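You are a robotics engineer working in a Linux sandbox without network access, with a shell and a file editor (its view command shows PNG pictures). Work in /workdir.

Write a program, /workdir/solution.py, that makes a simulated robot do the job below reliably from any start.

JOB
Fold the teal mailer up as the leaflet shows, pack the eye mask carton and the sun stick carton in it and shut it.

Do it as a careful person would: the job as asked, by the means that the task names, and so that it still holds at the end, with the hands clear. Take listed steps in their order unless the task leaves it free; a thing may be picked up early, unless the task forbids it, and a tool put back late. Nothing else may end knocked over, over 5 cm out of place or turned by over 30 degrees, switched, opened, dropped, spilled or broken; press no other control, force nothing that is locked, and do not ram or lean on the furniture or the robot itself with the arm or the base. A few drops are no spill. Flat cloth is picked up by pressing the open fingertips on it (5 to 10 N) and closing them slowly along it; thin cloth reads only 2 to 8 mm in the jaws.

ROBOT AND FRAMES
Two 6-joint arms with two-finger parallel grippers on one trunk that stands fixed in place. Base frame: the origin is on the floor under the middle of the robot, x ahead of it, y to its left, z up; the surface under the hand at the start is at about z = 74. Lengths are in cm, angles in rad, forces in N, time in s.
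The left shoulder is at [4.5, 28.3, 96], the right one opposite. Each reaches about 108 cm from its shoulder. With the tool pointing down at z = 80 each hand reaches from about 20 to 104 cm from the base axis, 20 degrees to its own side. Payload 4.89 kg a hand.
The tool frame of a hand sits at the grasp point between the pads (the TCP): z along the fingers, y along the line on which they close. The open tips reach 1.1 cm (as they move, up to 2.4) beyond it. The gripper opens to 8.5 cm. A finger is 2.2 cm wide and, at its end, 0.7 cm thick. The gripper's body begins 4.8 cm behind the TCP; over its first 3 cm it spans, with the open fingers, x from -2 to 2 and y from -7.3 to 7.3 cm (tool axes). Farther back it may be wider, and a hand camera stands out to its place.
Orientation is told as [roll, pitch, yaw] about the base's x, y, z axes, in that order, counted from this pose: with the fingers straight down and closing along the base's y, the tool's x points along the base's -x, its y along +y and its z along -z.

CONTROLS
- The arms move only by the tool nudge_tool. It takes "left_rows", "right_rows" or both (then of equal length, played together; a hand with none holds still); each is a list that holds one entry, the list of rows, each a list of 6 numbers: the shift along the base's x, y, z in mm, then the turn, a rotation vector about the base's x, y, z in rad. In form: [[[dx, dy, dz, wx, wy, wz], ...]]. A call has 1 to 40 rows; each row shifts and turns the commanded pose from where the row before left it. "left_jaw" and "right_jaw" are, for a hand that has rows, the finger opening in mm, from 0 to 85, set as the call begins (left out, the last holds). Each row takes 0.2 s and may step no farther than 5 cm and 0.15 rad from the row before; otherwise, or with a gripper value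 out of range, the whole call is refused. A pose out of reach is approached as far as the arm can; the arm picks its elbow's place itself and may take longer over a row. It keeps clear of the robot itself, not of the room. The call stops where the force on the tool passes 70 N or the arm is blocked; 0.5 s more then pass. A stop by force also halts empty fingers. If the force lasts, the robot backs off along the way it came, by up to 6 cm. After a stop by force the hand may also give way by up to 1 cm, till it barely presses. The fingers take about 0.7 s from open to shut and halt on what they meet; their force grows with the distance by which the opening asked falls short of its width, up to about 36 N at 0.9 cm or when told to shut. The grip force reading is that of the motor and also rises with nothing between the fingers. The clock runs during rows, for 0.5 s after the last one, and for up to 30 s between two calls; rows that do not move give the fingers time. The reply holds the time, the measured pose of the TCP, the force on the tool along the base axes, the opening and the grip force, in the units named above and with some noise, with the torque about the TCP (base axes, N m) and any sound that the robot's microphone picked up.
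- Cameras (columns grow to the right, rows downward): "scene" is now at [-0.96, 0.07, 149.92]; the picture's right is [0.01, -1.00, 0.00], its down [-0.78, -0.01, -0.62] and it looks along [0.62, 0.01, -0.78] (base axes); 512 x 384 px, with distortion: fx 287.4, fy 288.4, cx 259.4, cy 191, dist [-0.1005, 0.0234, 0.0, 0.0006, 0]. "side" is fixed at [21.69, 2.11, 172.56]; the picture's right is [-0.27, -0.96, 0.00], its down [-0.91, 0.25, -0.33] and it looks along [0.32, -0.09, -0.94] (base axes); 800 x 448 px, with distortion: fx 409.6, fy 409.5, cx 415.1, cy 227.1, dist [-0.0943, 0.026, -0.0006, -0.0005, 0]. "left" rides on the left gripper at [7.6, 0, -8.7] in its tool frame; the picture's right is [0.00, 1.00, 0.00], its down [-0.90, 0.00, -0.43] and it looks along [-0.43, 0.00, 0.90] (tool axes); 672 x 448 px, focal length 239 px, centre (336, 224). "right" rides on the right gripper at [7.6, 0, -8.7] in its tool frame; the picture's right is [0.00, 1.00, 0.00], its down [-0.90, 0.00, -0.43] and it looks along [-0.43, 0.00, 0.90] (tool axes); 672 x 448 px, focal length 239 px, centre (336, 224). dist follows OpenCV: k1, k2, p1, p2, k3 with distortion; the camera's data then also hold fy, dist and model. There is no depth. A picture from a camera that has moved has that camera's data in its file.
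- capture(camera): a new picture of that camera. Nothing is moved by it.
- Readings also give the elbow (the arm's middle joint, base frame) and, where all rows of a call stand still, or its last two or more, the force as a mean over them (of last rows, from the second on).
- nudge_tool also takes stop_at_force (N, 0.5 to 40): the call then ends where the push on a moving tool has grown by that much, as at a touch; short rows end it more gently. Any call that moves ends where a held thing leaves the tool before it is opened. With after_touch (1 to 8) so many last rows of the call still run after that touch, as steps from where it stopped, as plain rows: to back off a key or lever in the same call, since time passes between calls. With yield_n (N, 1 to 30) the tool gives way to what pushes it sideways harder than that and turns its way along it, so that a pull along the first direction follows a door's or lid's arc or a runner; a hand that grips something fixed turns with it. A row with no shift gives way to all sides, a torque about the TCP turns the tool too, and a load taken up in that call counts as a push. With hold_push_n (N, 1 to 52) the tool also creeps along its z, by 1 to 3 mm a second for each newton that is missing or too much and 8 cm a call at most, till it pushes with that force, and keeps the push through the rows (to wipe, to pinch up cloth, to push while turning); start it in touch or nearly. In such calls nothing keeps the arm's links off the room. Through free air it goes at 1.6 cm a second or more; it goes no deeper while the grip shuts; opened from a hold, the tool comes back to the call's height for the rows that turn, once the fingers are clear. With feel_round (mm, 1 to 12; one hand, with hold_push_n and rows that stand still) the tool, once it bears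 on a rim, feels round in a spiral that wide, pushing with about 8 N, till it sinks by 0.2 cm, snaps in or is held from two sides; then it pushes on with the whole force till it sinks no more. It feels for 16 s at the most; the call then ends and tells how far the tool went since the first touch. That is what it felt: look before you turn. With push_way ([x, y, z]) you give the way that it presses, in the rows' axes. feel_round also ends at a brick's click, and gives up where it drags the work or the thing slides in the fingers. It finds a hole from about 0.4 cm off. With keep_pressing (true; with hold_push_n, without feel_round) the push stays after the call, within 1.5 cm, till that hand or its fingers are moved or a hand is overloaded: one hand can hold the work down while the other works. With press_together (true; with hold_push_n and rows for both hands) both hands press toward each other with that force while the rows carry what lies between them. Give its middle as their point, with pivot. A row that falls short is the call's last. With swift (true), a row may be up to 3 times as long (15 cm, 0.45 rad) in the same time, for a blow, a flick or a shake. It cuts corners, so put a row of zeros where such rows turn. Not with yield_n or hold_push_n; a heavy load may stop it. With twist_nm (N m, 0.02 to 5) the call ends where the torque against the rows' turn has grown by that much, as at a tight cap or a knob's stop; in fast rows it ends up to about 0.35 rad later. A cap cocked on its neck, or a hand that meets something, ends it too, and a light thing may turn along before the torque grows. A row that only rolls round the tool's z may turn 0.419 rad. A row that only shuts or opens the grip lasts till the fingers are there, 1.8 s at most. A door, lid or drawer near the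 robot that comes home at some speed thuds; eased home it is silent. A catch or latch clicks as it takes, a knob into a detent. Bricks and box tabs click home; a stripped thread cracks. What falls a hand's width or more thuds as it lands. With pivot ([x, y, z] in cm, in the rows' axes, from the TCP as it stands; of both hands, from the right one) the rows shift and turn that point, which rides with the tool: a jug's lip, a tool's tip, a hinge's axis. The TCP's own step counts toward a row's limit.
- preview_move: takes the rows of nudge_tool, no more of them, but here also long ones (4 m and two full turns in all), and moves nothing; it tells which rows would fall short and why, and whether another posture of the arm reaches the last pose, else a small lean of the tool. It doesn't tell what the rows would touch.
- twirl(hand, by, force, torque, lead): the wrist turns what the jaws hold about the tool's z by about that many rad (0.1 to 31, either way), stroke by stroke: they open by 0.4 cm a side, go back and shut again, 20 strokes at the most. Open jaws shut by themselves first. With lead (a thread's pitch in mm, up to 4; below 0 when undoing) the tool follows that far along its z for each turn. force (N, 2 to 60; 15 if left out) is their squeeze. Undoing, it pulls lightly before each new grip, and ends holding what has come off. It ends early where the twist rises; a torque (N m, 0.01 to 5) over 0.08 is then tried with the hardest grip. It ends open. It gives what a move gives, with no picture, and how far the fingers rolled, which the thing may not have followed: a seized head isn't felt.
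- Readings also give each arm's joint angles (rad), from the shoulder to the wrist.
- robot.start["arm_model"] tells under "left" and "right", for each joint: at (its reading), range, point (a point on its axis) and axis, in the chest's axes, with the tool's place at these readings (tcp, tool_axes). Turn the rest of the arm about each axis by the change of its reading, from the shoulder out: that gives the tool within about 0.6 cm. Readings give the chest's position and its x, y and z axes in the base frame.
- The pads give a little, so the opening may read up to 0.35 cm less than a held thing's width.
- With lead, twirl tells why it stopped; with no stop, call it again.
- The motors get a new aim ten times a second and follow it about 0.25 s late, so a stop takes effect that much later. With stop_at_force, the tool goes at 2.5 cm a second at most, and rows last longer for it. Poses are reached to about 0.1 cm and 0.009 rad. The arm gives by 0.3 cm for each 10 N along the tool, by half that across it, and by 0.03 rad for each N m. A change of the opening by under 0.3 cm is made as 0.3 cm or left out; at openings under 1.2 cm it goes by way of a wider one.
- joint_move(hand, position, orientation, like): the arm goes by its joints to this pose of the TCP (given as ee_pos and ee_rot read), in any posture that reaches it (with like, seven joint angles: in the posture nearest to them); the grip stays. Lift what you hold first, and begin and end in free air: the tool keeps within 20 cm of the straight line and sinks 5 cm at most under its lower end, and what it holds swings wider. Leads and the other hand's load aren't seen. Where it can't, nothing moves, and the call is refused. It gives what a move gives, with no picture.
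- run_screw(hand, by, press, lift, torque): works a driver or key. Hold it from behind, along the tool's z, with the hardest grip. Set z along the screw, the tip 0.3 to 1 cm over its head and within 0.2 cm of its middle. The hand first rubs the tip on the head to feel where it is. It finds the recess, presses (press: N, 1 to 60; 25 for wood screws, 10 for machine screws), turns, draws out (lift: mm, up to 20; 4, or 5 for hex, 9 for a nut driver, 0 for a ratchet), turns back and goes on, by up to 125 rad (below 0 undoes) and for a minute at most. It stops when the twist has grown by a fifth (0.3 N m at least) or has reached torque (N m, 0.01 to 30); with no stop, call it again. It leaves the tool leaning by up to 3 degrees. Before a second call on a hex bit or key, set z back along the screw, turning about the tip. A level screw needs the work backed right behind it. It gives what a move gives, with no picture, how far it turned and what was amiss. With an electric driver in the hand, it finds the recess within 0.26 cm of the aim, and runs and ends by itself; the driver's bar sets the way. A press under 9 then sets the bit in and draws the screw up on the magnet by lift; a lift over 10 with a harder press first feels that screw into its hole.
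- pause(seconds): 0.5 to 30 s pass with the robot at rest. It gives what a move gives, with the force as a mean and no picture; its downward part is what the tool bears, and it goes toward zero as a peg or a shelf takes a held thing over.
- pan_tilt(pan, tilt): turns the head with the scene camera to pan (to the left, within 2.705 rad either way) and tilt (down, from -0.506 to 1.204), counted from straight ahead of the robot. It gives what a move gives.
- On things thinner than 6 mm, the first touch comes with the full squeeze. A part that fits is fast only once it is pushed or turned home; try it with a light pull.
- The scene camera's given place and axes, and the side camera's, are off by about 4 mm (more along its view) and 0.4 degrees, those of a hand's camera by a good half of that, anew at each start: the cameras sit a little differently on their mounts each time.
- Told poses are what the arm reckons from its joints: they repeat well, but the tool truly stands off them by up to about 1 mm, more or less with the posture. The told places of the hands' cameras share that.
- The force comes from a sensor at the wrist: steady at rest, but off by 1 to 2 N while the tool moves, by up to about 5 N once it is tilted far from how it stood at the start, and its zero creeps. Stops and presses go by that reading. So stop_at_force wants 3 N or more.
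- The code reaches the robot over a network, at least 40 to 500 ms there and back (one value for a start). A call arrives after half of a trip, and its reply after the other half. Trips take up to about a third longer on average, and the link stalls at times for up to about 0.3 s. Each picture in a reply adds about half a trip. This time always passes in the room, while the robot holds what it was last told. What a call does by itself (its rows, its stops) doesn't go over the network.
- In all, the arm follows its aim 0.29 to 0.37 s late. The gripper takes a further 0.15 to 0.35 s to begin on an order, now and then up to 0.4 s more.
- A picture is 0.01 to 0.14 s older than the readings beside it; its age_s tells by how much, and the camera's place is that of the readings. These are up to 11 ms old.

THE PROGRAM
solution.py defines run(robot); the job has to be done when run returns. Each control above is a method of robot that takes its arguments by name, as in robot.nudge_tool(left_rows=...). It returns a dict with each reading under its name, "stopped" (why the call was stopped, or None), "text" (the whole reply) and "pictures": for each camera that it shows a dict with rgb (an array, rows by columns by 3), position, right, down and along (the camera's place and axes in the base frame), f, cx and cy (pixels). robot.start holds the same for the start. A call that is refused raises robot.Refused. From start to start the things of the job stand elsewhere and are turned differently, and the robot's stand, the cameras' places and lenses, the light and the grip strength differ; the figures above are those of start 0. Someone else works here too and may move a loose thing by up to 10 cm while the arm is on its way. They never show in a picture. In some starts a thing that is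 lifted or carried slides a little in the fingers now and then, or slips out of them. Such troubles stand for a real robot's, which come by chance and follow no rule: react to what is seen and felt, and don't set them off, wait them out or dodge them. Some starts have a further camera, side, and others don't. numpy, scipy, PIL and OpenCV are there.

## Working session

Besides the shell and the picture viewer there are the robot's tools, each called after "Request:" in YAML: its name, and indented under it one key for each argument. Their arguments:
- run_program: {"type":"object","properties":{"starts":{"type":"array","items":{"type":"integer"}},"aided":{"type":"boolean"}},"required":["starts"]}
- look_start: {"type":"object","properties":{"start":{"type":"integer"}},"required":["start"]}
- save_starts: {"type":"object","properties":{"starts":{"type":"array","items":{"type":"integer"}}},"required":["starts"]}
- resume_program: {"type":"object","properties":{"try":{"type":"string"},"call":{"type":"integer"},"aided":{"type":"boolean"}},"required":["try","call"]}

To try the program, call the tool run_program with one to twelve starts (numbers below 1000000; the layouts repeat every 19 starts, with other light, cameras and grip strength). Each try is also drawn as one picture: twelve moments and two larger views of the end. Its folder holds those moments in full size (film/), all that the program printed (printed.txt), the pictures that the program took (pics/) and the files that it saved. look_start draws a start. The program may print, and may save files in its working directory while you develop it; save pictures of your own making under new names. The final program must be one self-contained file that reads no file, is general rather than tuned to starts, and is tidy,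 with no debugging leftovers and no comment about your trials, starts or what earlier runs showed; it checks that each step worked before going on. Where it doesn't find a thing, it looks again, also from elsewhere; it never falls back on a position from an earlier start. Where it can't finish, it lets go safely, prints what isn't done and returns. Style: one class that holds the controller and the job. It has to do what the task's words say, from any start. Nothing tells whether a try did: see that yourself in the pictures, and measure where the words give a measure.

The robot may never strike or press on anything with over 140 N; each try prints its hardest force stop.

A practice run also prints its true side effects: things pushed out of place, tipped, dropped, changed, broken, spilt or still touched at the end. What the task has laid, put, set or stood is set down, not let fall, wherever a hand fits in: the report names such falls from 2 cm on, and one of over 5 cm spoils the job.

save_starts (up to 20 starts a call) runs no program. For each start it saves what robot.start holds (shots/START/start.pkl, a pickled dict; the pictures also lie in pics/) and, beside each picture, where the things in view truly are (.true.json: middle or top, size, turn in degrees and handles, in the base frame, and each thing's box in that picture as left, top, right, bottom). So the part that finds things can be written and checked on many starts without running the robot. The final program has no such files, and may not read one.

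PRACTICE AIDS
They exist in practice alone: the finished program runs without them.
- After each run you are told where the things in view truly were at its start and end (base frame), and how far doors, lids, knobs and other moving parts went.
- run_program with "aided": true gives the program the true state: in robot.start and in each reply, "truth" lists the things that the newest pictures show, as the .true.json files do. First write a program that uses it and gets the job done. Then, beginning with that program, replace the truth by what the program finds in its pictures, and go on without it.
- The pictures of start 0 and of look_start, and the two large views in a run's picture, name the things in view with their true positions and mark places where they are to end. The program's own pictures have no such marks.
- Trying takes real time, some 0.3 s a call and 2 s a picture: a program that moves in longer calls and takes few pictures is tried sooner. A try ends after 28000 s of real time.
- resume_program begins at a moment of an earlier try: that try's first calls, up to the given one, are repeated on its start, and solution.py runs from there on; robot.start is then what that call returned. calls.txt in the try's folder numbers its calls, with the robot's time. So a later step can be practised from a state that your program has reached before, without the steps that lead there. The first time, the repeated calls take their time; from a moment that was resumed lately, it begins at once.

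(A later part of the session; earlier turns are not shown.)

Request:
run_program:
  starts: [109,113,64,65,66,67,68,69,70,71,72,73]
  aided: true

```text
start 109: the program ran to its end; ended at 515 s after 240 calls; force stops 0; side effects: none; picture: runs/049_start109/film.png
truly, at the start (base frame, cm): teal mailer middle [59.4, 0.8, 74.1], turned -94.0 degrees; eye mask carton middle [55.9, 38.1, 74.9], turned 100.0 degrees; teal mailer inside top [59.8, 0.7, 74.3], turned -94.0 degrees; sun stick carton middle [51.2, -26.7, 74.9], turned -87.0 degrees; pink rugby ball middle [77.5, 42.0, 79.6], turned 93.0 degrees; teal mailer right inner wall middle [57.9, -18.0, 74.1], turned to -0.0 degrees (shut 90.0, open 0.0); teal mailer left inner wall middle [60.8, 19.5, 74.1], turned to -0.0 degrees (shut 90.0, open 0.0); teal mailer right wall top middle [58.2, -14.8, 74.1], turned to -0.0 degrees (shut 90.0, open 0.0); teal mailer left wall top middle [60.5, 16.3, 74.1], turned to -0.0 degrees (shut 90.0, open 0.0); teal mailer right outer wall middle [58.4, -11.5, 74.1], turned to -0.0 degrees (shut 90.0, open 0.0); teal mailer right front ear middle [50.8, -9.7, 74.1], turned to -0.0 degrees (shut 90.0, open 0.0); teal mailer right back ear middle [66.2, -10.9, 74.1], turned to 0.0 degrees (shut 90.0, open 0.0); teal mailer left outer wall middle [60.3, 13.0, 74.1], turned to -0.0 degrees (shut 90.0, open 0.0); teal mailer left front ear middle [52.5, 12.4, 74.1], turned to -0.0 degrees (shut 90.0, open 0.0); teal mailer left back ear middle [67.9, 11.3, 74.1], turned to 0.0 degrees (shut 90.0, open 0.0); teal mailer right lid wing middle [74.1, -10.7, 74.1], turned to 0.0 degrees (shut 90.0, open 0.0)
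truly, at the end (base frame, cm): teal mailer middle [51.9, 0.0, 74.1], turned -95.0 degrees; eye mask carton middle [51.5, 0.0, 75.2], turned 84.0 degrees; teal mailer inside top [52.3, 0.0, 74.3], turned -95.0 degrees; sun stick carton middle [51.8, -0.1, 77.0], turned -95.0 degrees; teal mailer left wall top middle [52.6, 9.0, 80.0], turned to 94.4 degrees (shut 90.0, open 0.0); teal mailer right wall top middle [51.2, -9.0, 80.1], turned to 88.6 degrees (shut 90.0, open 0.0); teal mailer left lid wing middle [52.7, 7.9, 77.7], turned to 96.6 degrees (shut 90.0, open 0.0); teal mailer left outer wall middle [52.7, 9.3, 77.1], turned to 89.6 degrees (shut 90.0, open 0.0); teal mailer left back ear middle [55.3, 8.8, 76.9], turned to 89.4 degrees (shut 90.0, open 0.0); teal mailer left inner wall middle [52.6, 8.6, 77.1], turned to 84.9 degrees (shut 90.0, open 0.0); teal mailer left front ear middle [49.8, 9.2, 77.0], turned to 89.4 degrees (shut 90.0, open 0.0); teal mailer right back ear middle [53.9, -9.2, 76.9], turned to 89.4 degrees (shut 90.0, open 0.0); teal mailer right lid wing middle [51.4, -7.9, 77.7], turned to 96.5 degrees (shut 90.0, open 0.0); teal mailer right outer wall middle [51.1, -9.3, 77.1], turned to 89.5 degrees (shut 90.0, open 0.0); teal mailer right inner wall middle [51.2, -8.6, 77.2], turned to 90.7 degrees (shut 90.0, open 0.0); teal mailer lid middle [51.9, 0.0, 79.8], turned to 91.5 degrees (shut 90.0, open 0.0)
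truly, parts that move: teal mailer right inner wall turns from 90 (shut) to 0 (open) degrees: -0 at the start, -0 to 106.7 on the way, 90.7 at the end; teal mailer left inner wall turns from 90 (shut) to 0 (open) degrees: -0 at the start, -0.2 to 107.9 on the way, 84.9 at the end; teal mailer right wall top turns from 90 (shut) to 0 (open) degrees: -0 at the start, -0 to 98.6 on the way, 88.6 at the end; teal mailer left wall top turns from 90 (shut) to 0 (open) degrees: -0 at the start, -0.8 to 98.9 on the way, 94.4 at the end; teal mailer right outer wall turns from 90 (shut) to 0 (open) degrees: -0 at the start, -0 to 90.4 on the way, 89.5 at the end; teal mailer right front ear turns from 90 (shut) to 0 (open) degrees: -0 at the start, -7.1 to 146.3 on the way, 89.4 at the end; teal mailer right back ear turns from 90 (shut) to 0 (open) degrees: 0 at the start, -7.7 to 144.4 on the way, 89.4 at the end; teal mailer left outer wall turns from 90 (shut) to 0 (open) degrees: -0 at the start, -0 to 90.4 on the way, 89.6 at the end
The mailer is folded, packed and shut.

start 113: the program ran to its end; ended at 532 s after 253 calls; force stops 0; side effects: none; picture: runs/049_start113/film.png
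truly, at the start (base frame, cm): teal mailer middle [62.7, -9.4, 74.1], turned -131.0 degrees; eye mask carton middle [61.3, 14.1, 74.9], turned -65.0 degrees; teal mailer inside top [63.0, -9.6, 74.3], turned -131.0 degrees; sun stick carton middle [64.2, -38.2, 74.9], turned -22.0 degrees; teal mailer left front ear middle [64.3, 4.1, 74.1], turned to -0.0 degrees (shut 90.0, open 0.0); teal mailer right inner wall middle [50.2, -23.4, 74.1], turned to -0.0 degrees (shut 90.0, open 0.0); teal mailer front wall middle [56.8, -4.2, 74.1], turned to 0.0 degrees (shut 90.0, open 0.0); teal mailer right wall top middle [52.3, -21.0, 74.1], turned to -0.0 degrees (shut 90.0, open 0.0); teal mailer right back ear middle [61.1, -22.8, 74.1], turned to 0.0 degrees (shut 90.0, open 0.0); teal mailer left outer wall middle [70.8, -0.2, 74.1], turned to -0.0 degrees (shut 90.0, open 0.0); teal mailer left wall top middle [73.0, 2.3, 74.1], turned to -0.0 degrees (shut 90.0, open 0.0); teal mailer right outer wall middle [54.5, -18.6, 74.1], turned to -0.0 degrees (shut 90.0, open 0.0); teal mailer right lid wing middle [67.4, -27.4, 74.1], turned to 0.0 degrees (shut 90.0, open 0.0); teal mailer left inner wall middle [75.1, 4.7, 74.1], turned to -0.0 degrees (shut 90.0, open 0.0); teal mailer right front ear middle [49.5, -12.6, 74.1], turned to -0.0 degrees (shut 90.0, open 0.0); teal mailer left back ear middle [75.8, -6.1, 74.1], turned to 0.0 degrees (shut 90.0, open 0.0)
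truly, at the end (base frame, cm): teal mailer middle [58.2, -0.2, 74.1], turned -90.0 degrees; eye mask carton middle [57.6, -0.3, 75.2], turned -90.0 degrees; teal mailer inside top [58.6, -0.2, 74.3], turned -90.0 degrees; sun stick carton middle [58.1, -0.4, 77.0], turned 90.0 degrees; teal mailer left wall top middle [58.1, 8.8, 80.0], turned to 92.8 degrees (shut 90.0, open 0.0); teal mailer right wall top middle [58.3, -9.3, 80.1], turned to 86.8 degrees (shut 90.0, open 0.0); teal mailer left lid wing middle [58.3, 7.7, 77.7], turned to 96.9 degrees (shut 90.0, open 0.0); teal mailer left outer wall middle [58.1, 9.1, 77.1], turned to 89.5 degrees (shut 90.0, open 0.0); teal mailer left back ear middle [60.8, 8.8, 76.9], turned to 89.4 degrees (shut 90.0, open 0.0); teal mailer left inner wall middle [58.1, 8.4, 77.1], turned to 86.5 degrees (shut 90.0, open 0.0); teal mailer right back ear middle [61.0, -9.2, 76.9], turned to 89.4 degrees (shut 90.0, open 0.0); teal mailer left front ear middle [55.3, 8.8, 77.0], turned to 89.4 degrees (shut 90.0, open 0.0); teal mailer right lid wing middle [58.4, -8.1, 77.7], turned to 99.0 degrees (shut 90.0, open 0.0); teal mailer right outer wall middle [58.3, -9.6, 77.1], turned to 89.5 degrees (shut 90.0, open 0.0); teal mailer right inner wall middle [58.3, -8.9, 77.2], turned to 92.5 degrees (shut 90.0, open 0.0); teal mailer lid middle [58.2, -0.2, 79.8], turned to 91.5 degrees (shut 90.0, open 0.0)
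truly, parts that move: teal mailer left front ear turns from 90 (shut) to 0 (open) degrees: -0 at the start, -9.4 to 150.3 on the way, 89.4 at the end; teal mailer right inner wall turns from 90 (shut) to 0 (open) degrees: -0 at the start, -0 to 106.5 on the way, 92.5 at the end; teal mailer front wall turns from 90 (shut) to 0 (open) degrees: 0 at the start, 0 to 139.3 on the way, 89.1 at the end; teal mailer right wall top turns from 90 (shut) to 0 (open) degrees: -0 at the start, -0 to 98.8 on the way, 86.8 at the end; teal mailer right back ear turns from 90 (shut) to 0 (open) degrees: 0 at the start, -7.3 to 148.3 on the way, 89.4 at the end; teal mailer left outer wall turns from 90 (shut) to 0 (open) degrees: -0 at the start, -0.1 to 90.1 on the way, 89.5 at the end; teal mailer left wall top turns from 90 (shut) to 0 (open) degrees: -0 at the start, -0.9 to 98.9 on the way, 92.8 at the end; teal mailer right outer wall turns from 90 (shut) to 0 (open) degrees: -0 at the start, -0 to 90.3 on the way, 89.5 at the end
The mailer is folded, packed and shut.

start 64: the program ran to its end; ended at 510 s after 239 calls; force stops 0; side effects: none; picture: runs/049_start64/film.png
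truly, at the start (base frame, cm): teal mailer middle [69.6, -5.7, 74.1], turned -110.0 degrees; eye mask carton middle [68.8, 29.3, 74.9], turned 60.0 degrees; teal mailer inside top [70.0, -5.9, 74.3], turned -110.0 degrees; sun stick carton middle [57.0, -31.0, 74.9], turned -38.0 degrees; pink rugby ball middle [82.5, 37.0, 79.6], turned 93.0 degrees; teal mailer right inner wall middle [63.3, -23.4, 74.1], turned to -0.0 degrees (shut 90.0, open 0.0); teal mailer right wall top middle [64.3, -20.4, 74.1], turned to -0.0 degrees (shut 90.0, open 0.0); teal mailer left inner wall middle [76.0, 11.9, 74.1], turned to -0.0 degrees (shut 90.0, open 0.0); teal mailer right back ear middle [73.1, -18.8, 74.1], turned to 0.0 degrees (shut 90.0, open 0.0); teal mailer right outer wall middle [65.5, -17.3, 74.1], turned to -0.0 degrees (shut 90.0, open 0.0); teal mailer left wall top middle [74.9, 8.9, 74.1], turned to -0.0 degrees (shut 90.0, open 0.0); teal mailer left front ear middle [66.2, 7.3, 74.1], turned to -0.0 degrees (shut 90.0, open 0.0); teal mailer right lid wing middle [80.7, -20.7, 74.1], turned to 0.0 degrees (shut 90.0, open 0.0); teal mailer left outer wall middle [73.8, 5.8, 74.1], turned to -0.0 degrees (shut 90.0, open 0.0); teal mailer right front ear middle [58.6, -13.6, 74.1], turned to -0.0 degrees (shut 90.0, open 0.0); teal mailer left back ear middle [80.7, 2.1, 74.1], turned to 0.0 degrees (shut 90.0, open 0.0)
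truly, at the end (base frame, cm): teal mailer middle [57.6, -0.2, 74.1], turned -91.0 degrees; eye mask carton middle [57.4, -0.3, 75.2], turned 88.0 degrees; teal mailer inside top [58.0, -0.2, 74.3], turned -91.0 degrees; sun stick carton middle [57.5, -0.3, 77.0], turned 89.0 degrees; teal mailer left wall top middle [57.8, 8.9, 80.0], turned to 94.9 degrees (shut 90.0, open 0.0); teal mailer right wall top middle [57.5, -9.2, 80.1], turned to 88.4 degrees (shut 90.0, open 0.0); teal mailer left lid wing middle [57.9, 7.8, 77.7], turned to 96.5 degrees (shut 90.0, open 0.0); teal mailer left outer wall middle [57.8, 9.2, 77.1], turned to 89.6 degrees (shut 90.0, open 0.0); teal mailer left back ear middle [60.5, 8.8, 76.9], turned to 89.4 degrees (shut 90.0, open 0.0); teal mailer left inner wall middle [57.8, 8.5, 77.1], turned to 84.4 degrees (shut 90.0, open 0.0); teal mailer right back ear middle [60.2, -9.2, 76.9], turned to 89.4 degrees (shut 90.0, open 0.0); teal mailer right lid wing middle [57.6, -8.1, 77.7], turned to 96.5 degrees (shut 90.0, open 0.0); teal mailer left front ear middle [55.0, 8.9, 77.0], turned to 89.4 degrees (shut 90.0, open 0.0); teal mailer right outer wall middle [57.5, -9.5, 77.1], turned to 89.5 degrees (shut 90.0, open 0.0); teal mailer right inner wall middle [57.5, -8.8, 77.2], turned to 90.9 degrees (shut 90.0, open 0.0); teal mailer lid middle [57.7, -0.2, 79.8], turned to 91.5 degrees (shut 90.0, open 0.0)
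truly, parts that move: teal mailer right inner wall turns from 90 (shut) to 0 (open) degrees: -0 at the start, -0 to 109.1 on the way, 90.9 at the end; teal mailer right wall top turns from 90 (shut) to 0 (open) degrees: -0 at the start, -0 to 96.8 on the way, 88.4 at the end; teal mailer left inner wall turns from 90 (shut) to 0 (open) degrees: -0 at the start, -0.3 to 109.1 on the way, 84.4 at the end; teal mailer right back ear turns from 90 (shut) to 0 (open) degrees: 0 at the start, -8.3 to 148 on the way, 89.4 at the end; teal mailer right outer wall turns from 90 (shut) to 0 (open) degrees: -0 at the start, -0 to 90.4 on the way, 89.5 at the end; teal mailer left wall top turns from 90 (shut) to 0 (open) degrees: -0 at the start, -0.8 to 99 on the way, 94.9 at the end; teal mailer left front ear turns from 90 (shut) to 0 (open) degrees: -0 at the start, -8.9 to 148.9 on the way, 89.4 at the end; teal mailer right lid wing turns from 90 (shut) to 0 (open) degrees: 0 at the start, 0 to 163.3 on the way, 96.5 at the end
The mailer is folded, packed and shut.

start 65: the program ran to its end; ended at 556 s after 262 calls; force stops 0; side effects: none; picture: runs/049_start65/film.png
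truly, at the start (base frame, cm): teal mailer middle [63.5, -6.2, 74.1], turned 164.0 degrees; eye mask carton middle [52.2, 21.9, 74.9], turned -156.0 degrees; teal mailer inside top [63.4, -6.6, 74.3], turned 164.0 degrees; sun stick carton middle [75.3, -36.8, 74.9], turned -71.0 degrees; teal mailer tuck flap middle [57.1, -28.2, 74.1], turned to -0.0 degrees (shut 90.0, open 0.0); teal mailer right front ear middle [55.0, 4.3, 74.1], turned to -0.0 degrees (shut 90.0, open 0.0); teal mailer left lid wing middle [69.1, -24.0, 74.1], turned to 0.0 degrees (shut 90.0, open 0.0); teal mailer lid middle [59.2, -21.1, 74.1], turned to -0.0 degrees (shut 90.0, open 0.0); teal mailer right wall top middle [48.5, -1.9, 74.1], turned to -0.0 degrees (shut 90.0, open 0.0); teal mailer right inner wall middle [45.5, -1.0, 74.1], turned to -0.0 degrees (shut 90.0, open 0.0); teal mailer right outer wall middle [51.7, -2.8, 74.1], turned to -0.0 degrees (shut 90.0, open 0.0); teal mailer front wall middle [65.7, 1.3, 74.1], turned to 0.0 degrees (shut 90.0, open 0.0); teal mailer left back ear middle [72.0, -16.7, 74.1], turned to 0.0 degrees (shut 90.0, open 0.0); teal mailer right lid wing middle [49.2, -18.2, 74.1], turned to 0.0 degrees (shut 90.0, open 0.0); teal mailer back wall middle [61.3, -13.8, 74.1], turned to -0.0 degrees (shut 90.0, open 0.0); pink rugby ball middle [77.5, 37.0, 79.6], turned 93.0 degrees
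truly, at the end (base frame, cm): teal mailer middle [53.0, 0.2, 74.1], turned -91.0 degrees; eye mask carton middle [52.6, -0.2, 75.2], turned 88.0 degrees; teal mailer inside top [53.4, 0.2, 74.3], turned -91.0 degrees; sun stick carton middle [53.1, 0.4, 77.0], turned -91.0 degrees; teal mailer left wall top middle [53.2, 9.2, 80.1], turned to 88.8 degrees (shut 90.0, open 0.0); teal mailer right wall top middle [52.9, -8.8, 80.1], turned to 86.5 degrees (shut 90.0, open 0.0); teal mailer left lid wing middle [53.3, 8.2, 77.7], turned to 96.5 degrees (shut 90.0, open 0.0); teal mailer left outer wall middle [53.2, 9.6, 77.1], turned to 89.5 degrees (shut 90.0, open 0.0); teal mailer left back ear middle [55.9, 9.2, 76.9], turned to 89.4 degrees (shut 90.0, open 0.0); teal mailer left inner wall middle [53.2, 8.8, 77.2], turned to 90.5 degrees (shut 90.0, open 0.0); teal mailer right back ear middle [55.6, -8.9, 76.9], turned to 89.4 degrees (shut 90.0, open 0.0); teal mailer left front ear middle [50.3, 9.3, 77.0], turned to 89.4 degrees (shut 90.0, open 0.0); teal mailer right lid wing middle [53.0, -7.8, 77.7], turned to 96.5 degrees (shut 90.0, open 0.0); teal mailer right outer wall middle [52.9, -9.2, 77.1], turned to 89.5 degrees (shut 90.0, open 0.0); teal mailer right inner wall middle [52.9, -8.4, 77.2], turned to 92.8 degrees (shut 90.0, open 0.0); teal mailer lid middle [53.0, 0.2, 79.8], turned to 91.5 degrees (shut 90.0, open 0.0)
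truly, parts that move: teal mailer tuck flap turns from 90 (shut) to 0 (open) degrees: -0 at the start, -0 to 102.2 on the way, 88.1 at the end; teal mailer right front ear turns from 90 (shut) to 0 (open) degrees: -0 at the start, -7.9 to 148.2 on the way, 89.4 at the end; teal mailer left lid wing turns from 90 (shut) to 0 (open) degrees: 0 at the start, 0 to 163.1 on the way, 96.5 at the end; teal mailer lid turns from 90 (shut) to 0 (open) degrees: -0 at the start, -35.4 to 91.5 on the way, 91.5 at the end; teal mailer right wall top turns from 90 (shut) to 0 (open) degrees: -0 at the start, -0 to 98.9 on the way, 86.5 at the end; teal mailer right inner wall turns from 90 (shut) to 0 (open) degrees: -0 at the start, -0 to 108.8 on the way, 92.8 at the end; teal mailer right outer wall turns from 90 (shut) to 0 (open) degrees: -0 at the start, -0 to 90.3 on the way, 89.5 at the end; teal mailer front wall turns from 90 (shut) to 0 (open) degrees: 0 at the start, 0 to 138.6 on the way, 89.1 at the end
The mailer is folded, packed and shut.

start 66: the program ran to its end; ended at 562 s after 257 calls; force stops 0; side effects: none; picture: runs/049_start66/film.png
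truly, at the start (base frame, cm): teal mailer middle [72.7, -9.8, 74.1], turned -108.0 degrees; eye mask carton middle [73.1, 42.1, 74.9], turned 43.0 degrees; teal mailer inside top [73.1, -9.9, 74.3], turned -108.0 degrees; sun stick carton middle [81.5, -34.3, 74.9], turned 25.0 degrees; teal mailer right inner wall middle [66.9, -27.7, 74.1], turned to -0.0 degrees (shut 90.0, open 0.0); teal mailer right wall top middle [67.9, -24.6, 74.1], turned to -0.0 degrees (shut 90.0, open 0.0); teal mailer right outer wall middle [68.9, -21.5, 74.1], turned to -0.0 degrees (shut 90.0, open 0.0); teal mailer right back ear middle [76.6, -22.7, 74.1], turned to 0.0 degrees (shut 90.0, open 0.0); teal mailer left front ear middle [68.7, 3.2, 74.1], turned to -0.0 degrees (shut 90.0, open 0.0); teal mailer right front ear middle [61.9, -18.0, 74.1], turned to -0.0 degrees (shut 90.0, open 0.0); teal mailer right lid wing middle [84.3, -24.4, 74.1], turned to 0.0 degrees (shut 90.0, open 0.0); teal mailer back wall middle [80.2, -12.2, 74.1], turned to -0.0 degrees (shut 90.0, open 0.0); teal mailer front wall middle [65.2, -7.4, 74.1], turned to 0.0 degrees (shut 90.0, open 0.0); teal mailer left inner wall middle [78.4, 8.1, 74.1], turned to -0.0 degrees (shut 90.0, open 0.0); teal mailer left wall top middle [77.4, 5.0, 74.1], turned to -0.0 degrees (shut 90.0, open 0.0); teal mailer left outer wall middle [76.4, 1.9, 74.1], turned to -0.0 degrees (shut 90.0, open 0.0)
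truly, at the end (base frame, cm): teal mailer middle [65.3, -0.1, 74.1], turned -91.0 degrees; eye mask carton middle [65.0, -1.1, 75.2], turned 89.0 degrees; teal mailer inside top [65.7, -0.2, 74.3], turned -91.0 degrees; sun stick carton middle [65.3, -0.4, 77.0], turned 90.0 degrees; teal mailer left wall top middle [65.5, 8.9, 80.1], turned to 85.6 degrees (shut 90.0, open 0.0); teal mailer right wall top middle [65.2, -9.2, 80.1], turned to 85.7 degrees (shut 90.0, open 0.0); teal mailer left lid wing middle [65.6, 7.8, 77.7], turned to 96.6 degrees (shut 90.0, open 0.0); teal mailer left outer wall middle [65.5, 9.2, 77.1], turned to 89.5 degrees (shut 90.0, open 0.0); teal mailer left back ear middle [68.2, 8.8, 76.9], turned to 89.4 degrees (shut 90.0, open 0.0); teal mailer left inner wall middle [65.5, 8.5, 77.2], turned to 93.7 degrees (shut 90.0, open 0.0); teal mailer right back ear middle [67.9, -9.2, 76.9], turned to 89.4 degrees (shut 90.0, open 0.0); teal mailer left front ear middle [62.7, 8.9, 77.0], turned to 89.4 degrees (shut 90.0, open 0.0); teal mailer right lid wing middle [65.4, -8.1, 77.7], turned to 96.4 degrees (shut 90.0, open 0.0); teal mailer right outer wall middle [65.2, -9.5, 77.1], turned to 89.5 degrees (shut 90.0, open 0.0); teal mailer right inner wall middle [65.2, -8.8, 77.2], turned to 93.6 degrees (shut 90.0, open 0.0); teal mailer lid middle [65.4, -0.1, 79.8], turned to 91.5 degrees (shut 90.0, open 0.0)
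truly, parts that move: teal mailer right inner wall turns from 90 (shut) to 0 (open) degrees: -0 at the start, -0 to 108.3 on the way, 93.6 at the end; teal mailer right wall top turns from 90 (shut) to 0 (open) degrees: -0 at the start, -0 to 98.6 on the way, 85.7 at the end; teal mailer right outer wall turns from 90 (shut) to 0 (open) degrees: -0 at the start, -0 to 90.4 on the way, 89.5 at the end; teal mailer right back ear turns from 90 (shut) to 0 (open) degrees: 0 at the start, -8.8 to 149.2 on the way, 89.4 at the end; teal mailer left front ear turns from 90 (shut) to 0 (open) degrees: -0 at the start, -7.6 to 148.5 on the way, 89.4 at the end; teal mailer right front ear turns from 90 (shut) to 0 (open) degrees: -0 at the start, -7.6 to 148.2 on the way, 89.4 at the end; teal mailer right lid wing turns from 90 (shut) to 0 (open) degrees: 0 at the start, 0 to 162.8 on the way, 96.4 at the end; teal mailer back wall turns from 90 (shut) to 0 (open) degrees: -0 at the start, -0 to 140.4 on the way, 91.3 at the end
The mailer is folded, packed and shut.

start 67: the program ran to its end; ended at 571 s after 251 calls; force stops 0; side effects: none; picture: runs/049_start67/film.png
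truly, at the start (base frame, cm): teal mailer middle [61.4, 7.7, 74.1], turned -122.0 degrees; eye mask carton middle [55.8, 42.4, 74.9], turned -90.0 degrees; teal mailer inside top [61.7, 7.5, 74.3], turned -122.0 degrees; sun stick carton middle [61.1, -20.5, 74.9], turned 124.0 degrees; pink rugby ball middle [77.5, 42.0, 79.6], turned 93.0 degrees; teal mailer left inner wall middle [71.5, 23.6, 74.1], turned to -0.0 degrees (shut 90.0, open 0.0); teal mailer left wall top middle [69.8, 20.9, 74.1], turned to -0.0 degrees (shut 90.0, open 0.0); teal mailer left front ear middle [60.9, 21.3, 74.1], turned to -0.0 degrees (shut 90.0, open 0.0); teal mailer left outer wall middle [68.0, 18.1, 74.1], turned to -0.0 degrees (shut 90.0, open 0.0); teal mailer right wall top middle [53.0, -5.4, 74.1], turned to -0.0 degrees (shut 90.0, open 0.0); teal mailer right inner wall middle [51.3, -8.1, 74.1], turned to -0.0 degrees (shut 90.0, open 0.0); teal mailer right outer wall middle [54.8, -2.6, 74.1], turned to -0.0 degrees (shut 90.0, open 0.0); teal mailer right back ear middle [61.9, -5.8, 74.1], turned to 0.0 degrees (shut 90.0, open 0.0); teal mailer left back ear middle [73.9, 13.0, 74.1], turned to 0.0 degrees (shut 90.0, open 0.0); teal mailer right front ear middle [48.9, 2.5, 74.1], turned to -0.0 degrees (shut 90.0, open 0.0); teal mailer right lid wing middle [69.0, -9.3, 74.1], turned to 0.0 degrees (shut 90.0, open 0.0)
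truly, at the end (base frame, cm): teal mailer middle [53.1, 0.0, 74.1], turned -91.0 degrees; eye mask carton middle [52.6, -0.2, 75.2], turned -91.0 degrees; teal mailer inside top [53.5, 0.0, 74.3], turned -91.0 degrees; sun stick carton middle [52.9, 0.0, 77.0], turned 89.0 degrees; teal mailer left wall top middle [53.2, 9.0, 80.1], turned to 90.4 degrees (shut 90.0, open 0.0); teal mailer right wall top middle [52.9, -9.0, 80.1], turned to 87.9 degrees (shut 90.0, open 0.0); teal mailer left lid wing middle [53.3, 8.0, 77.7], turned to 97.0 degrees (shut 90.0, open 0.0); teal mailer left outer wall middle [53.2, 9.4, 77.1], turned to 89.5 degrees (shut 90.0, open 0.0); teal mailer left back ear middle [55.9, 9.0, 76.9], turned to 89.4 degrees (shut 90.0, open 0.0); teal mailer left inner wall middle [53.2, 8.7, 77.2], turned to 88.9 degrees (shut 90.0, open 0.0); teal mailer right back ear middle [55.6, -9.0, 76.9], turned to 89.4 degrees (shut 90.0, open 0.0); teal mailer right lid wing middle [53.1, -7.9, 77.7], turned to 97.1 degrees (shut 90.0, open 0.0); teal mailer left front ear middle [50.4, 9.1, 77.0], turned to 89.4 degrees (shut 90.0, open 0.0); teal mailer right outer wall middle [52.9, -9.3, 77.1], turned to 89.5 degrees (shut 90.0, open 0.0); teal mailer right inner wall middle [52.9, -8.6, 77.2], turned to 91.4 degrees (shut 90.0, open 0.0); teal mailer lid middle [53.1, 0.0, 79.8], turned to 91.5 degrees (shut 90.0, open 0.0)
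truly, parts that move: teal mailer left inner wall turns from 90 (shut) to 0 (open) degrees: -0 at the start, -0.3 to 99.8 on the way, 88.9 at the end; teal mailer left wall top turns from 90 (shut) to 0 (open) degrees: -0 at the start, -0.9 to 99 on the way, 90.4 at the end; teal mailer left front ear turns from 90 (shut) to 0 (open) degrees: -0 at the start, -6.8 to 147.9 on the way, 89.4 at the end; teal mailer left outer wall turns from 90 (shut) to 0 (open) degrees: -0 at the start, -0.1 to 90.2 on the way, 89.5 at the end; teal mailer right wall top turns from 90 (shut) to 0 (open) degrees: -0 at the start, -0 to 98.7 on the way, 87.9 at the end; teal mailer right inner wall turns from 90 (shut) to 0 (open) degrees: -0 at the start, -0 to 109.1 on the way, 91.4 at the end; teal mailer right outer wall turns from 90 (shut) to 0 (open) degrees: -0 at the start, -0 to 90.3 on the way, 89.5 at the end; teal mailer right back ear turns from 90 (shut) to 0 (open) degrees: 0 at the start, -8 to 147.1 on the way, 89.4 at the end
The mailer is folded, packed and shut.

start 68: the program ran to its end; ended at 528 s after 250 calls; force stops 0; side effects: none; picture: runs/049_start68/film.png
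truly, at the start (base frame, cm): teal mailer middle [56.4, -11.7, 74.1], turned -60.0 degrees; eye mask carton middle [51.0, 23.1, 74.9], turned -39.0 degrees; teal mailer inside top [56.7, -11.5, 74.3], turned -60.0 degrees; sun stick carton middle [48.5, -44.9, 74.9], turned 70.0 degrees; teal mailer left back ear middle [57.6, 1.8, 74.1], turned to 0.0 degrees (shut 90.0, open 0.0); teal mailer left inner wall middle [47.1, 4.6, 74.1], turned to -0.0 degrees (shut 90.0, open 0.0); teal mailer left wall top middle [48.7, 1.8, 74.1], turned to -0.0 degrees (shut 90.0, open 0.0); teal mailer left lid wing middle [64.7, 5.0, 74.1], turned to 0.0 degrees (shut 90.0, open 0.0); teal mailer left outer wall middle [50.3, -1.0, 74.1], turned to -0.0 degrees (shut 90.0, open 0.0); teal mailer back wall middle [63.2, -7.8, 74.1], turned to -0.0 degrees (shut 90.0, open 0.0); teal mailer left front ear middle [44.2, -5.9, 74.1], turned to -0.0 degrees (shut 90.0, open 0.0); teal mailer lid middle [69.9, -4.0, 74.1], turned to -0.0 degrees (shut 90.0, open 0.0); pink rugby ball middle [72.5, 27.0, 79.6], turned 93.0 degrees; teal mailer tuck flap middle [76.2, -0.3, 74.1], turned to -0.0 degrees (shut 90.0, open 0.0); teal mailer front wall middle [49.6, -15.6, 74.1], turned to 0.0 degrees (shut 90.0, open 0.0); teal mailer right front ear middle [55.2, -25.2, 74.1], turned to -0.0 degrees (shut 90.0, open 0.0)
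truly, at the end (base frame, cm): teal mailer middle [48.3, -0.2, 74.1], turned -89.0 degrees; eye mask carton middle [48.1, -0.1, 75.2], turned -89.0 degrees; teal mailer inside top [48.7, -0.2, 74.3], turned -89.0 degrees; sun stick carton middle [48.3, -0.1, 77.0], turned 91.0 degrees; teal mailer left wall top middle [48.2, 8.8, 80.1], turned to 86.9 degrees (shut 90.0, open 0.0); teal mailer right wall top middle [48.4, -9.2, 80.1], turned to 87.8 degrees (shut 90.0, open 0.0); teal mailer left lid wing middle [48.4, 7.8, 77.7], turned to 95.7 degrees (shut 90.0, open 0.0); teal mailer left outer wall middle [48.2, 9.1, 77.1], turned to 89.5 degrees (shut 90.0, open 0.0); teal mailer left back ear middle [50.9, 8.8, 76.9], turned to 89.4 degrees (shut 90.0, open 0.0); teal mailer left inner wall middle [48.2, 8.4, 77.2], turned to 92.4 degrees (shut 90.0, open 0.0); teal mailer right back ear middle [51.1, -9.2, 76.9], turned to 89.4 degrees (shut 90.0, open 0.0); teal mailer right lid wing middle [48.6, -8.2, 77.7], turned to 96.5 degrees (shut 90.0, open 0.0); teal mailer right outer wall middle [48.4, -9.6, 77.1], turned to 89.5 degrees (shut 90.0, open 0.0); teal mailer left front ear middle [45.4, 8.8, 77.0], turned to 89.4 degrees (shut 90.0, open 0.0); teal mailer right inner wall middle [48.4, -8.8, 77.2], turned to 91.5 degrees (shut 90.0, open 0.0); teal mailer lid middle [48.4, -0.2, 79.8], turned to 91.5 degrees (shut 90.0, open 0.0)
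truly, parts that move: teal mailer left back ear turns from 90 (shut) to 0 (open) degrees: 0 at the start, -8.3 to 147.1 on the way, 89.4 at the end; teal mailer left inner wall turns from 90 (shut) to 0 (open) degrees: -0 at the start, -0.3 to 107.1 on the way, 92.4 at the end; teal mailer left wall top turns from 90 (shut) to 0 (open) degrees: -0 at the start, -0.9 to 99 on the way, 86.9 at the end; teal mailer left lid wing turns from 90 (shut) to 0 (open) degrees: 0 at the start, 0 to 164.2 on the way, 95.7 at the end; teal mailer left outer wall turns from 90 (shut) to 0 (open) degrees: -0 at the start, -0.1 to 90.2 on the way, 89.5 at the end; teal mailer back wall turns from 90 (shut) to 0 (open) degrees: -0 at the start, -0.1 to 140.2 on the way, 91.3 at the end; teal mailer left front ear turns from 90 (shut) to 0 (open) degrees: -0 at the start, -8.6 to 149 on the way, 89.4 at the end; teal mailer lid turns from 90 (shut) to 0 (open) degrees: -0 at the start, -35.5 to 91.5 on the way, 91.5 at the end
The mailer is folded, packed and shut.

start 69: the program ran to its end; ended at 630 s after 252 calls; force stops 0; side effects: none; picture: runs/049_start69/film.png
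truly, at the start (base frame, cm): teal mailer middle [71.8, -4.5, 74.1], turned 169.0 degrees; eye mask carton middle [63.0, 34.2, 74.9], turned 137.0 degrees; teal mailer inside top [71.7, -4.9, 74.3], turned 169.0 degrees; sun stick carton middle [81.1, -37.5, 74.9], turned -47.0 degrees; teal mailer tuck flap middle [67.6, -27.0, 74.1], turned to -0.0 degrees (shut 90.0, open 0.0); teal mailer right front ear middle [62.3, 5.1, 74.1], turned to -0.0 degrees (shut 90.0, open 0.0); teal mailer lid middle [68.9, -19.8, 74.1], turned to -0.0 degrees (shut 90.0, open 0.0); teal mailer left lid wing middle [79.1, -21.7, 74.1], turned to 0.0 degrees (shut 90.0, open 0.0); teal mailer right lid wing middle [58.8, -17.8, 74.1], turned to 0.0 degrees (shut 90.0, open 0.0); teal mailer front wall middle [73.3, 3.2, 74.1], turned to 0.0 degrees (shut 90.0, open 0.0); teal mailer right inner wall middle [53.4, -1.0, 74.1], turned to -0.0 degrees (shut 90.0, open 0.0); teal mailer right wall top middle [56.5, -1.6, 74.1], turned to -0.0 degrees (shut 90.0, open 0.0); teal mailer right outer wall middle [59.7, -2.2, 74.1], turned to -0.0 degrees (shut 90.0, open 0.0); pink rugby ball middle [87.5, 37.0, 79.6], turned 93.0 degrees; teal mailer back wall middle [70.4, -12.2, 74.1], turned to -0.0 degrees (shut 90.0, open 0.0); teal mailer left back ear middle [81.3, -14.1, 74.1], turned to 0.0 degrees (shut 90.0, open 0.0)
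truly, at the end (base frame, cm): teal mailer middle [62.0, -0.2, 74.1], turned -90.0 degrees; eye mask carton middle [61.7, -0.6, 75.2], turned 89.0 degrees; teal mailer inside top [62.4, -0.2, 74.3], turned -90.0 degrees; sun stick carton middle [62.0, -0.2, 77.0], turned -90.0 degrees; teal mailer left wall top middle [62.1, 8.8, 80.0], turned to 94.9 degrees (shut 90.0, open 0.0); teal mailer right wall top middle [62.0, -9.2, 80.1], turned to 86.5 degrees (shut 90.0, open 0.0); teal mailer left lid wing middle [62.3, 7.7, 77.7], turned to 97.5 degrees (shut 90.0, open 0.0); teal mailer left outer wall middle [62.1, 9.2, 77.1], turned to 89.6 degrees (shut 90.0, open 0.0); teal mailer left back ear middle [64.8, 8.8, 76.9], turned to 89.4 degrees (shut 90.0, open 0.0); teal mailer left inner wall middle [62.1, 8.5, 77.1], turned to 84.4 degrees (shut 90.0, open 0.0); teal mailer right back ear middle [64.7, -9.2, 76.9], turned to 89.4 degrees (shut 90.0, open 0.0); teal mailer left front ear middle [59.3, 8.9, 77.0], turned to 89.4 degrees (shut 90.0, open 0.0); teal mailer right lid wing middle [62.1, -8.0, 77.7], turned to 99.1 degrees (shut 90.0, open 0.0); teal mailer right outer wall middle [62.0, -9.5, 77.1], turned to 89.5 degrees (shut 90.0, open 0.0); teal mailer right inner wall middle [62.0, -8.8, 77.2], turned to 92.8 degrees (shut 90.0, open 0.0); teal mailer lid middle [62.1, -0.2, 79.8], turned to 91.5 degrees (shut 90.0, open 0.0)
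truly, parts that move: teal mailer tuck flap turns from 90 (shut) to 0 (open) degrees: -0 at the start, -0 to 104.2 on the way, 88 at the end; teal mailer right front ear turns from 90 (shut) to 0 (open) degrees: -0 at the start, -5.8 to 146.8 on the way, 89.4 at the end; teal mailer lid turns from 90 (shut) to 0 (open) degrees: -0 at the start, -36 to 91.5 on the way, 91.5 at the end; teal mailer left lid wing turns from 90 (shut) to 0 (open) degrees: 0 at the start, 0 to 164.3 on the way, 97.5 at the end; teal mailer right lid wing turns from 90 (shut) to 0 (open) degrees: 0 at the start, 0 to 167 on the way, 99.1 at the end; teal mailer front wall turns from 90 (shut) to 0 (open) degrees: 0 at the start, 0 to 137.6 on the way, 89.1 at the end; teal mailer right inner wall turns from 90 (shut) to 0 (open) degrees: -0 at the start, -0 to 108.9 on the way, 92.8 at the end; teal mailer right wall top turns from 90 (shut) to 0 (open) degrees: -0 at the start, -0 to 98.8 on the way, 86.5 at the end
The mailer is folded, packed and shut.

start 70: the program ran to its end; ended at 586 s after 275 calls; force stops 1, the hardest at 70 N; side effects: none; picture: runs/049_start70/film.png
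truly, at the start (base frame, cm): teal mailer middle [51.2, -19.4, 74.1], turned -92.0 degrees; eye mask carton middle [49.0, 17.3, 74.9], turned -15.0 degrees; teal mailer inside top [51.6, -19.4, 74.3], turned -92.0 degrees; sun stick carton middle [57.0, -57.5, 74.9], turned -48.0 degrees; teal mailer left inner wall middle [51.7, -0.6, 74.1], turned to -0.0 degrees (shut 90.0, open 0.0); teal mailer left wall top middle [51.6, -3.8, 74.1], turned to -0.0 degrees (shut 90.0, open 0.0); teal mailer right inner wall middle [50.7, -38.2, 74.1], turned to -0.0 degrees (shut 90.0, open 0.0); teal mailer left outer wall middle [51.5, -7.1, 74.1], turned to -0.0 degrees (shut 90.0, open 0.0); teal mailer left back ear middle [59.2, -8.5, 74.1], turned to 0.0 degrees (shut 90.0, open 0.0); teal mailer right wall top middle [50.8, -35.0, 74.1], turned to -0.0 degrees (shut 90.0, open 0.0); teal mailer left front ear middle [43.8, -8.1, 74.1], turned to -0.0 degrees (shut 90.0, open 0.0); teal mailer left lid wing middle [67.0, -9.5, 74.1], turned to 0.0 degrees (shut 90.0, open 0.0); teal mailer right outer wall middle [50.9, -31.7, 74.1], turned to -0.0 degrees (shut 90.0, open 0.0); pink rugby ball middle [72.5, 27.0, 79.6], turned 93.0 degrees; teal mailer right front ear middle [43.2, -30.3, 74.1], turned to -0.0 degrees (shut 90.0, open 0.0); teal mailer right back ear middle [58.6, -30.7, 74.1], turned to 0.0 degrees (shut 90.0, open 0.0)
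truly, at the end (base frame, cm): teal mailer middle [48.1, -0.2, 74.1], turned -90.0 degrees; eye mask carton middle [47.6, -0.5, 75.2], turned -91.0 degrees; teal mailer inside top [48.5, -0.2, 74.3], turned -90.0 degrees; sun stick carton middle [47.9, -0.3, 77.0], turned -90.0 degrees; teal mailer left wall top middle [48.2, 8.8, 80.0], turned to 94.9 degrees (shut 90.0, open 0.0); teal mailer right wall top middle [48.1, -9.2, 80.1], turned to 87.2 degrees (shut 90.0, open 0.0); teal mailer left lid wing middle [48.3, 7.8, 77.7], turned to 96.0 degrees (shut 90.0, open 0.0); teal mailer left outer wall middle [48.2, 9.2, 77.1], turned to 89.6 degrees (shut 90.0, open 0.0); teal mailer left back ear middle [50.9, 8.8, 76.9], turned to 89.4 degrees (shut 90.0, open 0.0); teal mailer left inner wall middle [48.2, 8.5, 77.1], turned to 84.4 degrees (shut 90.0, open 0.0); teal mailer right back ear middle [50.8, -9.2, 76.9], turned to 89.4 degrees (shut 90.0, open 0.0); teal mailer left front ear middle [45.4, 8.8, 77.0], turned to 89.4 degrees (shut 90.0, open 0.0); teal mailer right lid wing middle [48.2, -8.1, 77.7], turned to 98.4 degrees (shut 90.0, open 0.0); teal mailer right outer wall middle [48.1, -9.5, 77.1], turned to 89.5 degrees (shut 90.0, open 0.0); teal mailer right inner wall middle [48.1, -8.8, 77.2], turned to 92.1 degrees (shut 90.0, open 0.0); teal mailer lid middle [48.2, -0.2, 79.8], turned to 91.5 degrees (shut 90.0, open 0.0)
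truly, parts that move: teal mailer left inner wall turns from 90 (shut) to 0 (open) degrees: -0 at the start, -0.3 to 108.6 on the way, 84.4 at the end; teal mailer left wall top turns from 90 (shut) to 0 (open) degrees: -0 at the start, -0.9 to 98.9 on the way, 94.9 at the end; teal mailer right inner wall turns from 90 (shut) to 0 (open) degrees: -0 at the start, -0 to 105.5 on the way, 92.1 at the end; teal mailer left outer wall turns from 90 (shut) to 0 (open) degrees: -0 at the start, -0 to 90.4 on the way, 89.6 at the end; teal mailer left back ear turns from 90 (shut) to 0 (open) degrees: 0 at the start, -6.3 to 147 on the way, 89.4 at the end; teal mailer right wall top turns from 90 (shut) to 0 (open) degrees: -0 at the start, -0 to 98.9 on the way, 87.2 at the end; teal mailer left front ear turns from 90 (shut) to 0 (open) degrees: -0 at the start, -6.1 to 149.3 on the way, 89.4 at the end; teal mailer left lid wing turns from 90 (shut) to 0 (open) degrees: 0 at the start, 0 to 163.5 on the way, 96 at the end
The mailer is folded, packed and shut.

start 71: the program ran to its end; ended at 498 s after 238 calls; force stops 0; side effects: none; picture: runs/049_start71/film.png
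truly, at the start (base frame, cm): teal mailer middle [59.4, 0.8, 74.1], turned -94.0 degrees; eye mask carton middle [55.9, 38.1, 74.9], turned 100.0 degrees; teal mailer inside top [59.8, 0.7, 74.3], turned -94.0 degrees; sun stick carton middle [51.2, -26.7, 74.9], turned -87.0 degrees; teal mailer left inner wall middle [60.8, 19.5, 74.1], turned to -0.0 degrees (shut 90.0, open 0.0); teal mailer left wall top middle [60.5, 16.3, 74.1], turned to -0.0 degrees (shut 90.0, open 0.0); teal mailer left outer wall middle [60.3, 13.0, 74.1], turned to -0.0 degrees (shut 90.0, open 0.0); teal mailer right inner wall middle [57.9, -18.0, 74.1], turned to -0.0 degrees (shut 90.0, open 0.0); teal mailer left back ear middle [67.9, 11.3, 74.1], turned to 0.0 degrees (shut 90.0, open 0.0); teal mailer left front ear middle [52.5, 12.4, 74.1], turned to -0.0 degrees (shut 90.0, open 0.0); teal mailer right wall top middle [58.2, -14.8, 74.1], turned to -0.0 degrees (shut 90.0, open 0.0); teal mailer right outer wall middle [58.4, -11.5, 74.1], turned to -0.0 degrees (shut 90.0, open 0.0); pink rugby ball middle [77.5, 42.0, 79.6], turned 93.0 degrees; teal mailer left lid wing middle [75.6, 9.9, 74.1], turned to 0.0 degrees (shut 90.0, open 0.0); teal mailer right back ear middle [66.2, -10.9, 74.1], turned to 0.0 degrees (shut 90.0, open 0.0); teal mailer right front ear middle [50.8, -9.7, 74.1], turned to -0.0 degrees (shut 90.0, open 0.0)
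truly, at the end (base frame, cm): teal mailer middle [53.0, 0.0, 74.1], turned -90.0 degrees; eye mask carton middle [52.7, -0.4, 75.2], turned 90.0 degrees; teal mailer inside top [53.4, 0.0, 74.3], turned -90.0 degrees; sun stick carton middle [52.9, -0.1, 77.0], turned -90.0 degrees; teal mailer left wall top middle [53.0, 9.0, 80.0], turned to 90.5 degrees (shut 90.0, open 0.0); teal mailer right wall top middle [53.1, -9.1, 80.1], turned to 87.2 degrees (shut 90.0, open 0.0); teal mailer left lid wing middle [53.2, 7.9, 77.7], turned to 96.9 degrees (shut 90.0, open 0.0); teal mailer left outer wall middle [53.0, 9.3, 77.1], turned to 89.5 degrees (shut 90.0, open 0.0); teal mailer left back ear middle [55.7, 9.0, 76.9], turned to 89.4 degrees (shut 90.0, open 0.0); teal mailer left inner wall middle [53.0, 8.6, 77.2], turned to 88.8 degrees (shut 90.0, open 0.0); teal mailer right back ear middle [55.8, -9.0, 76.9], turned to 89.4 degrees (shut 90.0, open 0.0); teal mailer right lid wing middle [53.2, -8.0, 77.7], turned to 96.3 degrees (shut 90.0, open 0.0); teal mailer left front ear middle [50.2, 9.0, 77.0], turned to 89.4 degrees (shut 90.0, open 0.0); teal mailer right outer wall middle [53.1, -9.4, 77.1], turned to 89.5 degrees (shut 90.0, open 0.0); teal mailer right inner wall middle [53.1, -8.7, 77.2], turned to 92.1 degrees (shut 90.0, open 0.0); teal mailer lid middle [53.1, 0.0, 79.8], turned to 91.5 degrees (shut 90.0, open 0.0)
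truly, parts that move: teal mailer left inner wall turns from 90 (shut) to 0 (open) degrees: -0 at the start, -0.3 to 110 on the way, 88.8 at the end; teal mailer left wall top turns from 90 (shut) to 0 (open) degrees: -0 at the start, -0.8 to 98.9 on the way, 90.5 at the end; teal mailer left outer wall turns from 90 (shut) to 0 (open) degrees: -0 at the start, -0 to 90.4 on the way, 89.5 at the end; teal mailer right inner wall turns from 90 (shut) to 0 (open) degrees: -0 at the start, -0 to 109.9 on the way, 92.1 at the end; teal mailer left back ear turns from 90 (shut) to 0 (open) degrees: 0 at the start, -8.7 to 144.8 on the way, 89.4 at the end; teal mailer left front ear turns from 90 (shut) to 0 (open) degrees: -0 at the start, -7.6 to 148.2 on the way, 89.4 at the end; teal mailer right wall top turns from 90 (shut) to 0 (open) degrees: -0 at the start, -0 to 98.7 on the way, 87.2 at the end; teal mailer right outer wall turns from 90 (shut) to 0 (open) degrees: -0 at the start, -0 to 90.3 on the way, 89.5 at the end
The mailer is folded, packed and shut.

start 72: the program ran to its end; ended at 530 s after 239 calls; force stops 0; side effects: none; picture: runs/049_start72/film.png
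truly, at the start (base frame, cm): teal mailer middle [69.0, -10.8, 74.1], turned -95.0 degrees; eye mask carton middle [69.5, 27.0, 74.9], turned -154.0 degrees; teal mailer inside top [69.4, -10.8, 74.3], turned -95.0 degrees; sun stick carton middle [75.8, -37.8, 74.9], turned -8.0 degrees; teal mailer left front ear middle [62.3, 1.0, 74.1], turned to -0.0 degrees (shut 90.0, open 0.0); teal mailer left inner wall middle [70.7, 7.9, 74.1], turned to -0.0 degrees (shut 90.0, open 0.0); teal mailer left wall top middle [70.4, 4.7, 74.1], turned to -0.0 degrees (shut 90.0, open 0.0); teal mailer right inner wall middle [67.2, -29.5, 74.1], turned to -0.0 degrees (shut 90.0, open 0.0); teal mailer left outer wall middle [70.1, 1.5, 74.1], turned to -0.0 degrees (shut 90.0, open 0.0); teal mailer right wall top middle [67.5, -26.3, 74.1], turned to -0.0 degrees (shut 90.0, open 0.0); teal mailer right outer wall middle [67.8, -23.0, 74.1], turned to -0.0 degrees (shut 90.0, open 0.0); teal mailer front wall middle [61.2, -10.1, 74.1], turned to 0.0 degrees (shut 90.0, open 0.0); teal mailer right back ear middle [75.6, -22.6, 74.1], turned to 0.0 degrees (shut 90.0, open 0.0); teal mailer right front ear middle [60.3, -21.1, 74.1], turned to -0.0 degrees (shut 90.0, open 0.0); teal mailer left back ear middle [77.7, -0.4, 74.1], turned to 0.0 degrees (shut 90.0, open 0.0); teal mailer right lid wing middle [83.5, -22.5, 74.1], turned to 0.0 degrees (shut 90.0, open 0.0)
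truly, at the end (base frame, cm): teal mailer middle [62.1, 0.0, 74.1], turned -91.0 degrees; eye mask carton middle [61.5, -0.1, 75.2], turned 88.0 degrees; teal mailer inside top [62.5, 0.0, 74.3], turned -91.0 degrees; sun stick carton middle [62.1, 0.0, 77.0], turned 89.0 degrees; teal mailer left wall top middle [62.3, 9.0, 80.1], turned to 89.3 degrees (shut 90.0, open 0.0); teal mailer right wall top middle [61.9, -9.0, 80.1], turned to 87.7 degrees (shut 90.0, open 0.0); teal mailer left lid wing middle [62.4, 8.0, 77.7], turned to 96.6 degrees (shut 90.0, open 0.0); teal mailer left outer wall middle [62.3, 9.4, 77.1], turned to 89.5 degrees (shut 90.0, open 0.0); teal mailer left back ear middle [65.0, 9.0, 76.9], turned to 89.4 degrees (shut 90.0, open 0.0); teal mailer left inner wall middle [62.3, 8.7, 77.2], turned to 90.0 degrees (shut 90.0, open 0.0); teal mailer right back ear middle [64.6, -9.0, 76.9], turned to 89.4 degrees (shut 90.0, open 0.0); teal mailer left front ear middle [59.5, 9.1, 77.0], turned to 89.4 degrees (shut 90.0, open 0.0); teal mailer right lid wing middle [62.1, -7.9, 77.7], turned to 96.6 degrees (shut 90.0, open 0.0); teal mailer right outer wall middle [61.9, -9.3, 77.1], turned to 89.5 degrees (shut 90.0, open 0.0); teal mailer right inner wall middle [61.9, -8.6, 77.2], turned to 91.6 degrees (shut 90.0, open 0.0); teal mailer lid middle [62.1, 0.0, 79.8], turned to 91.5 degrees (shut 90.0, open 0.0)
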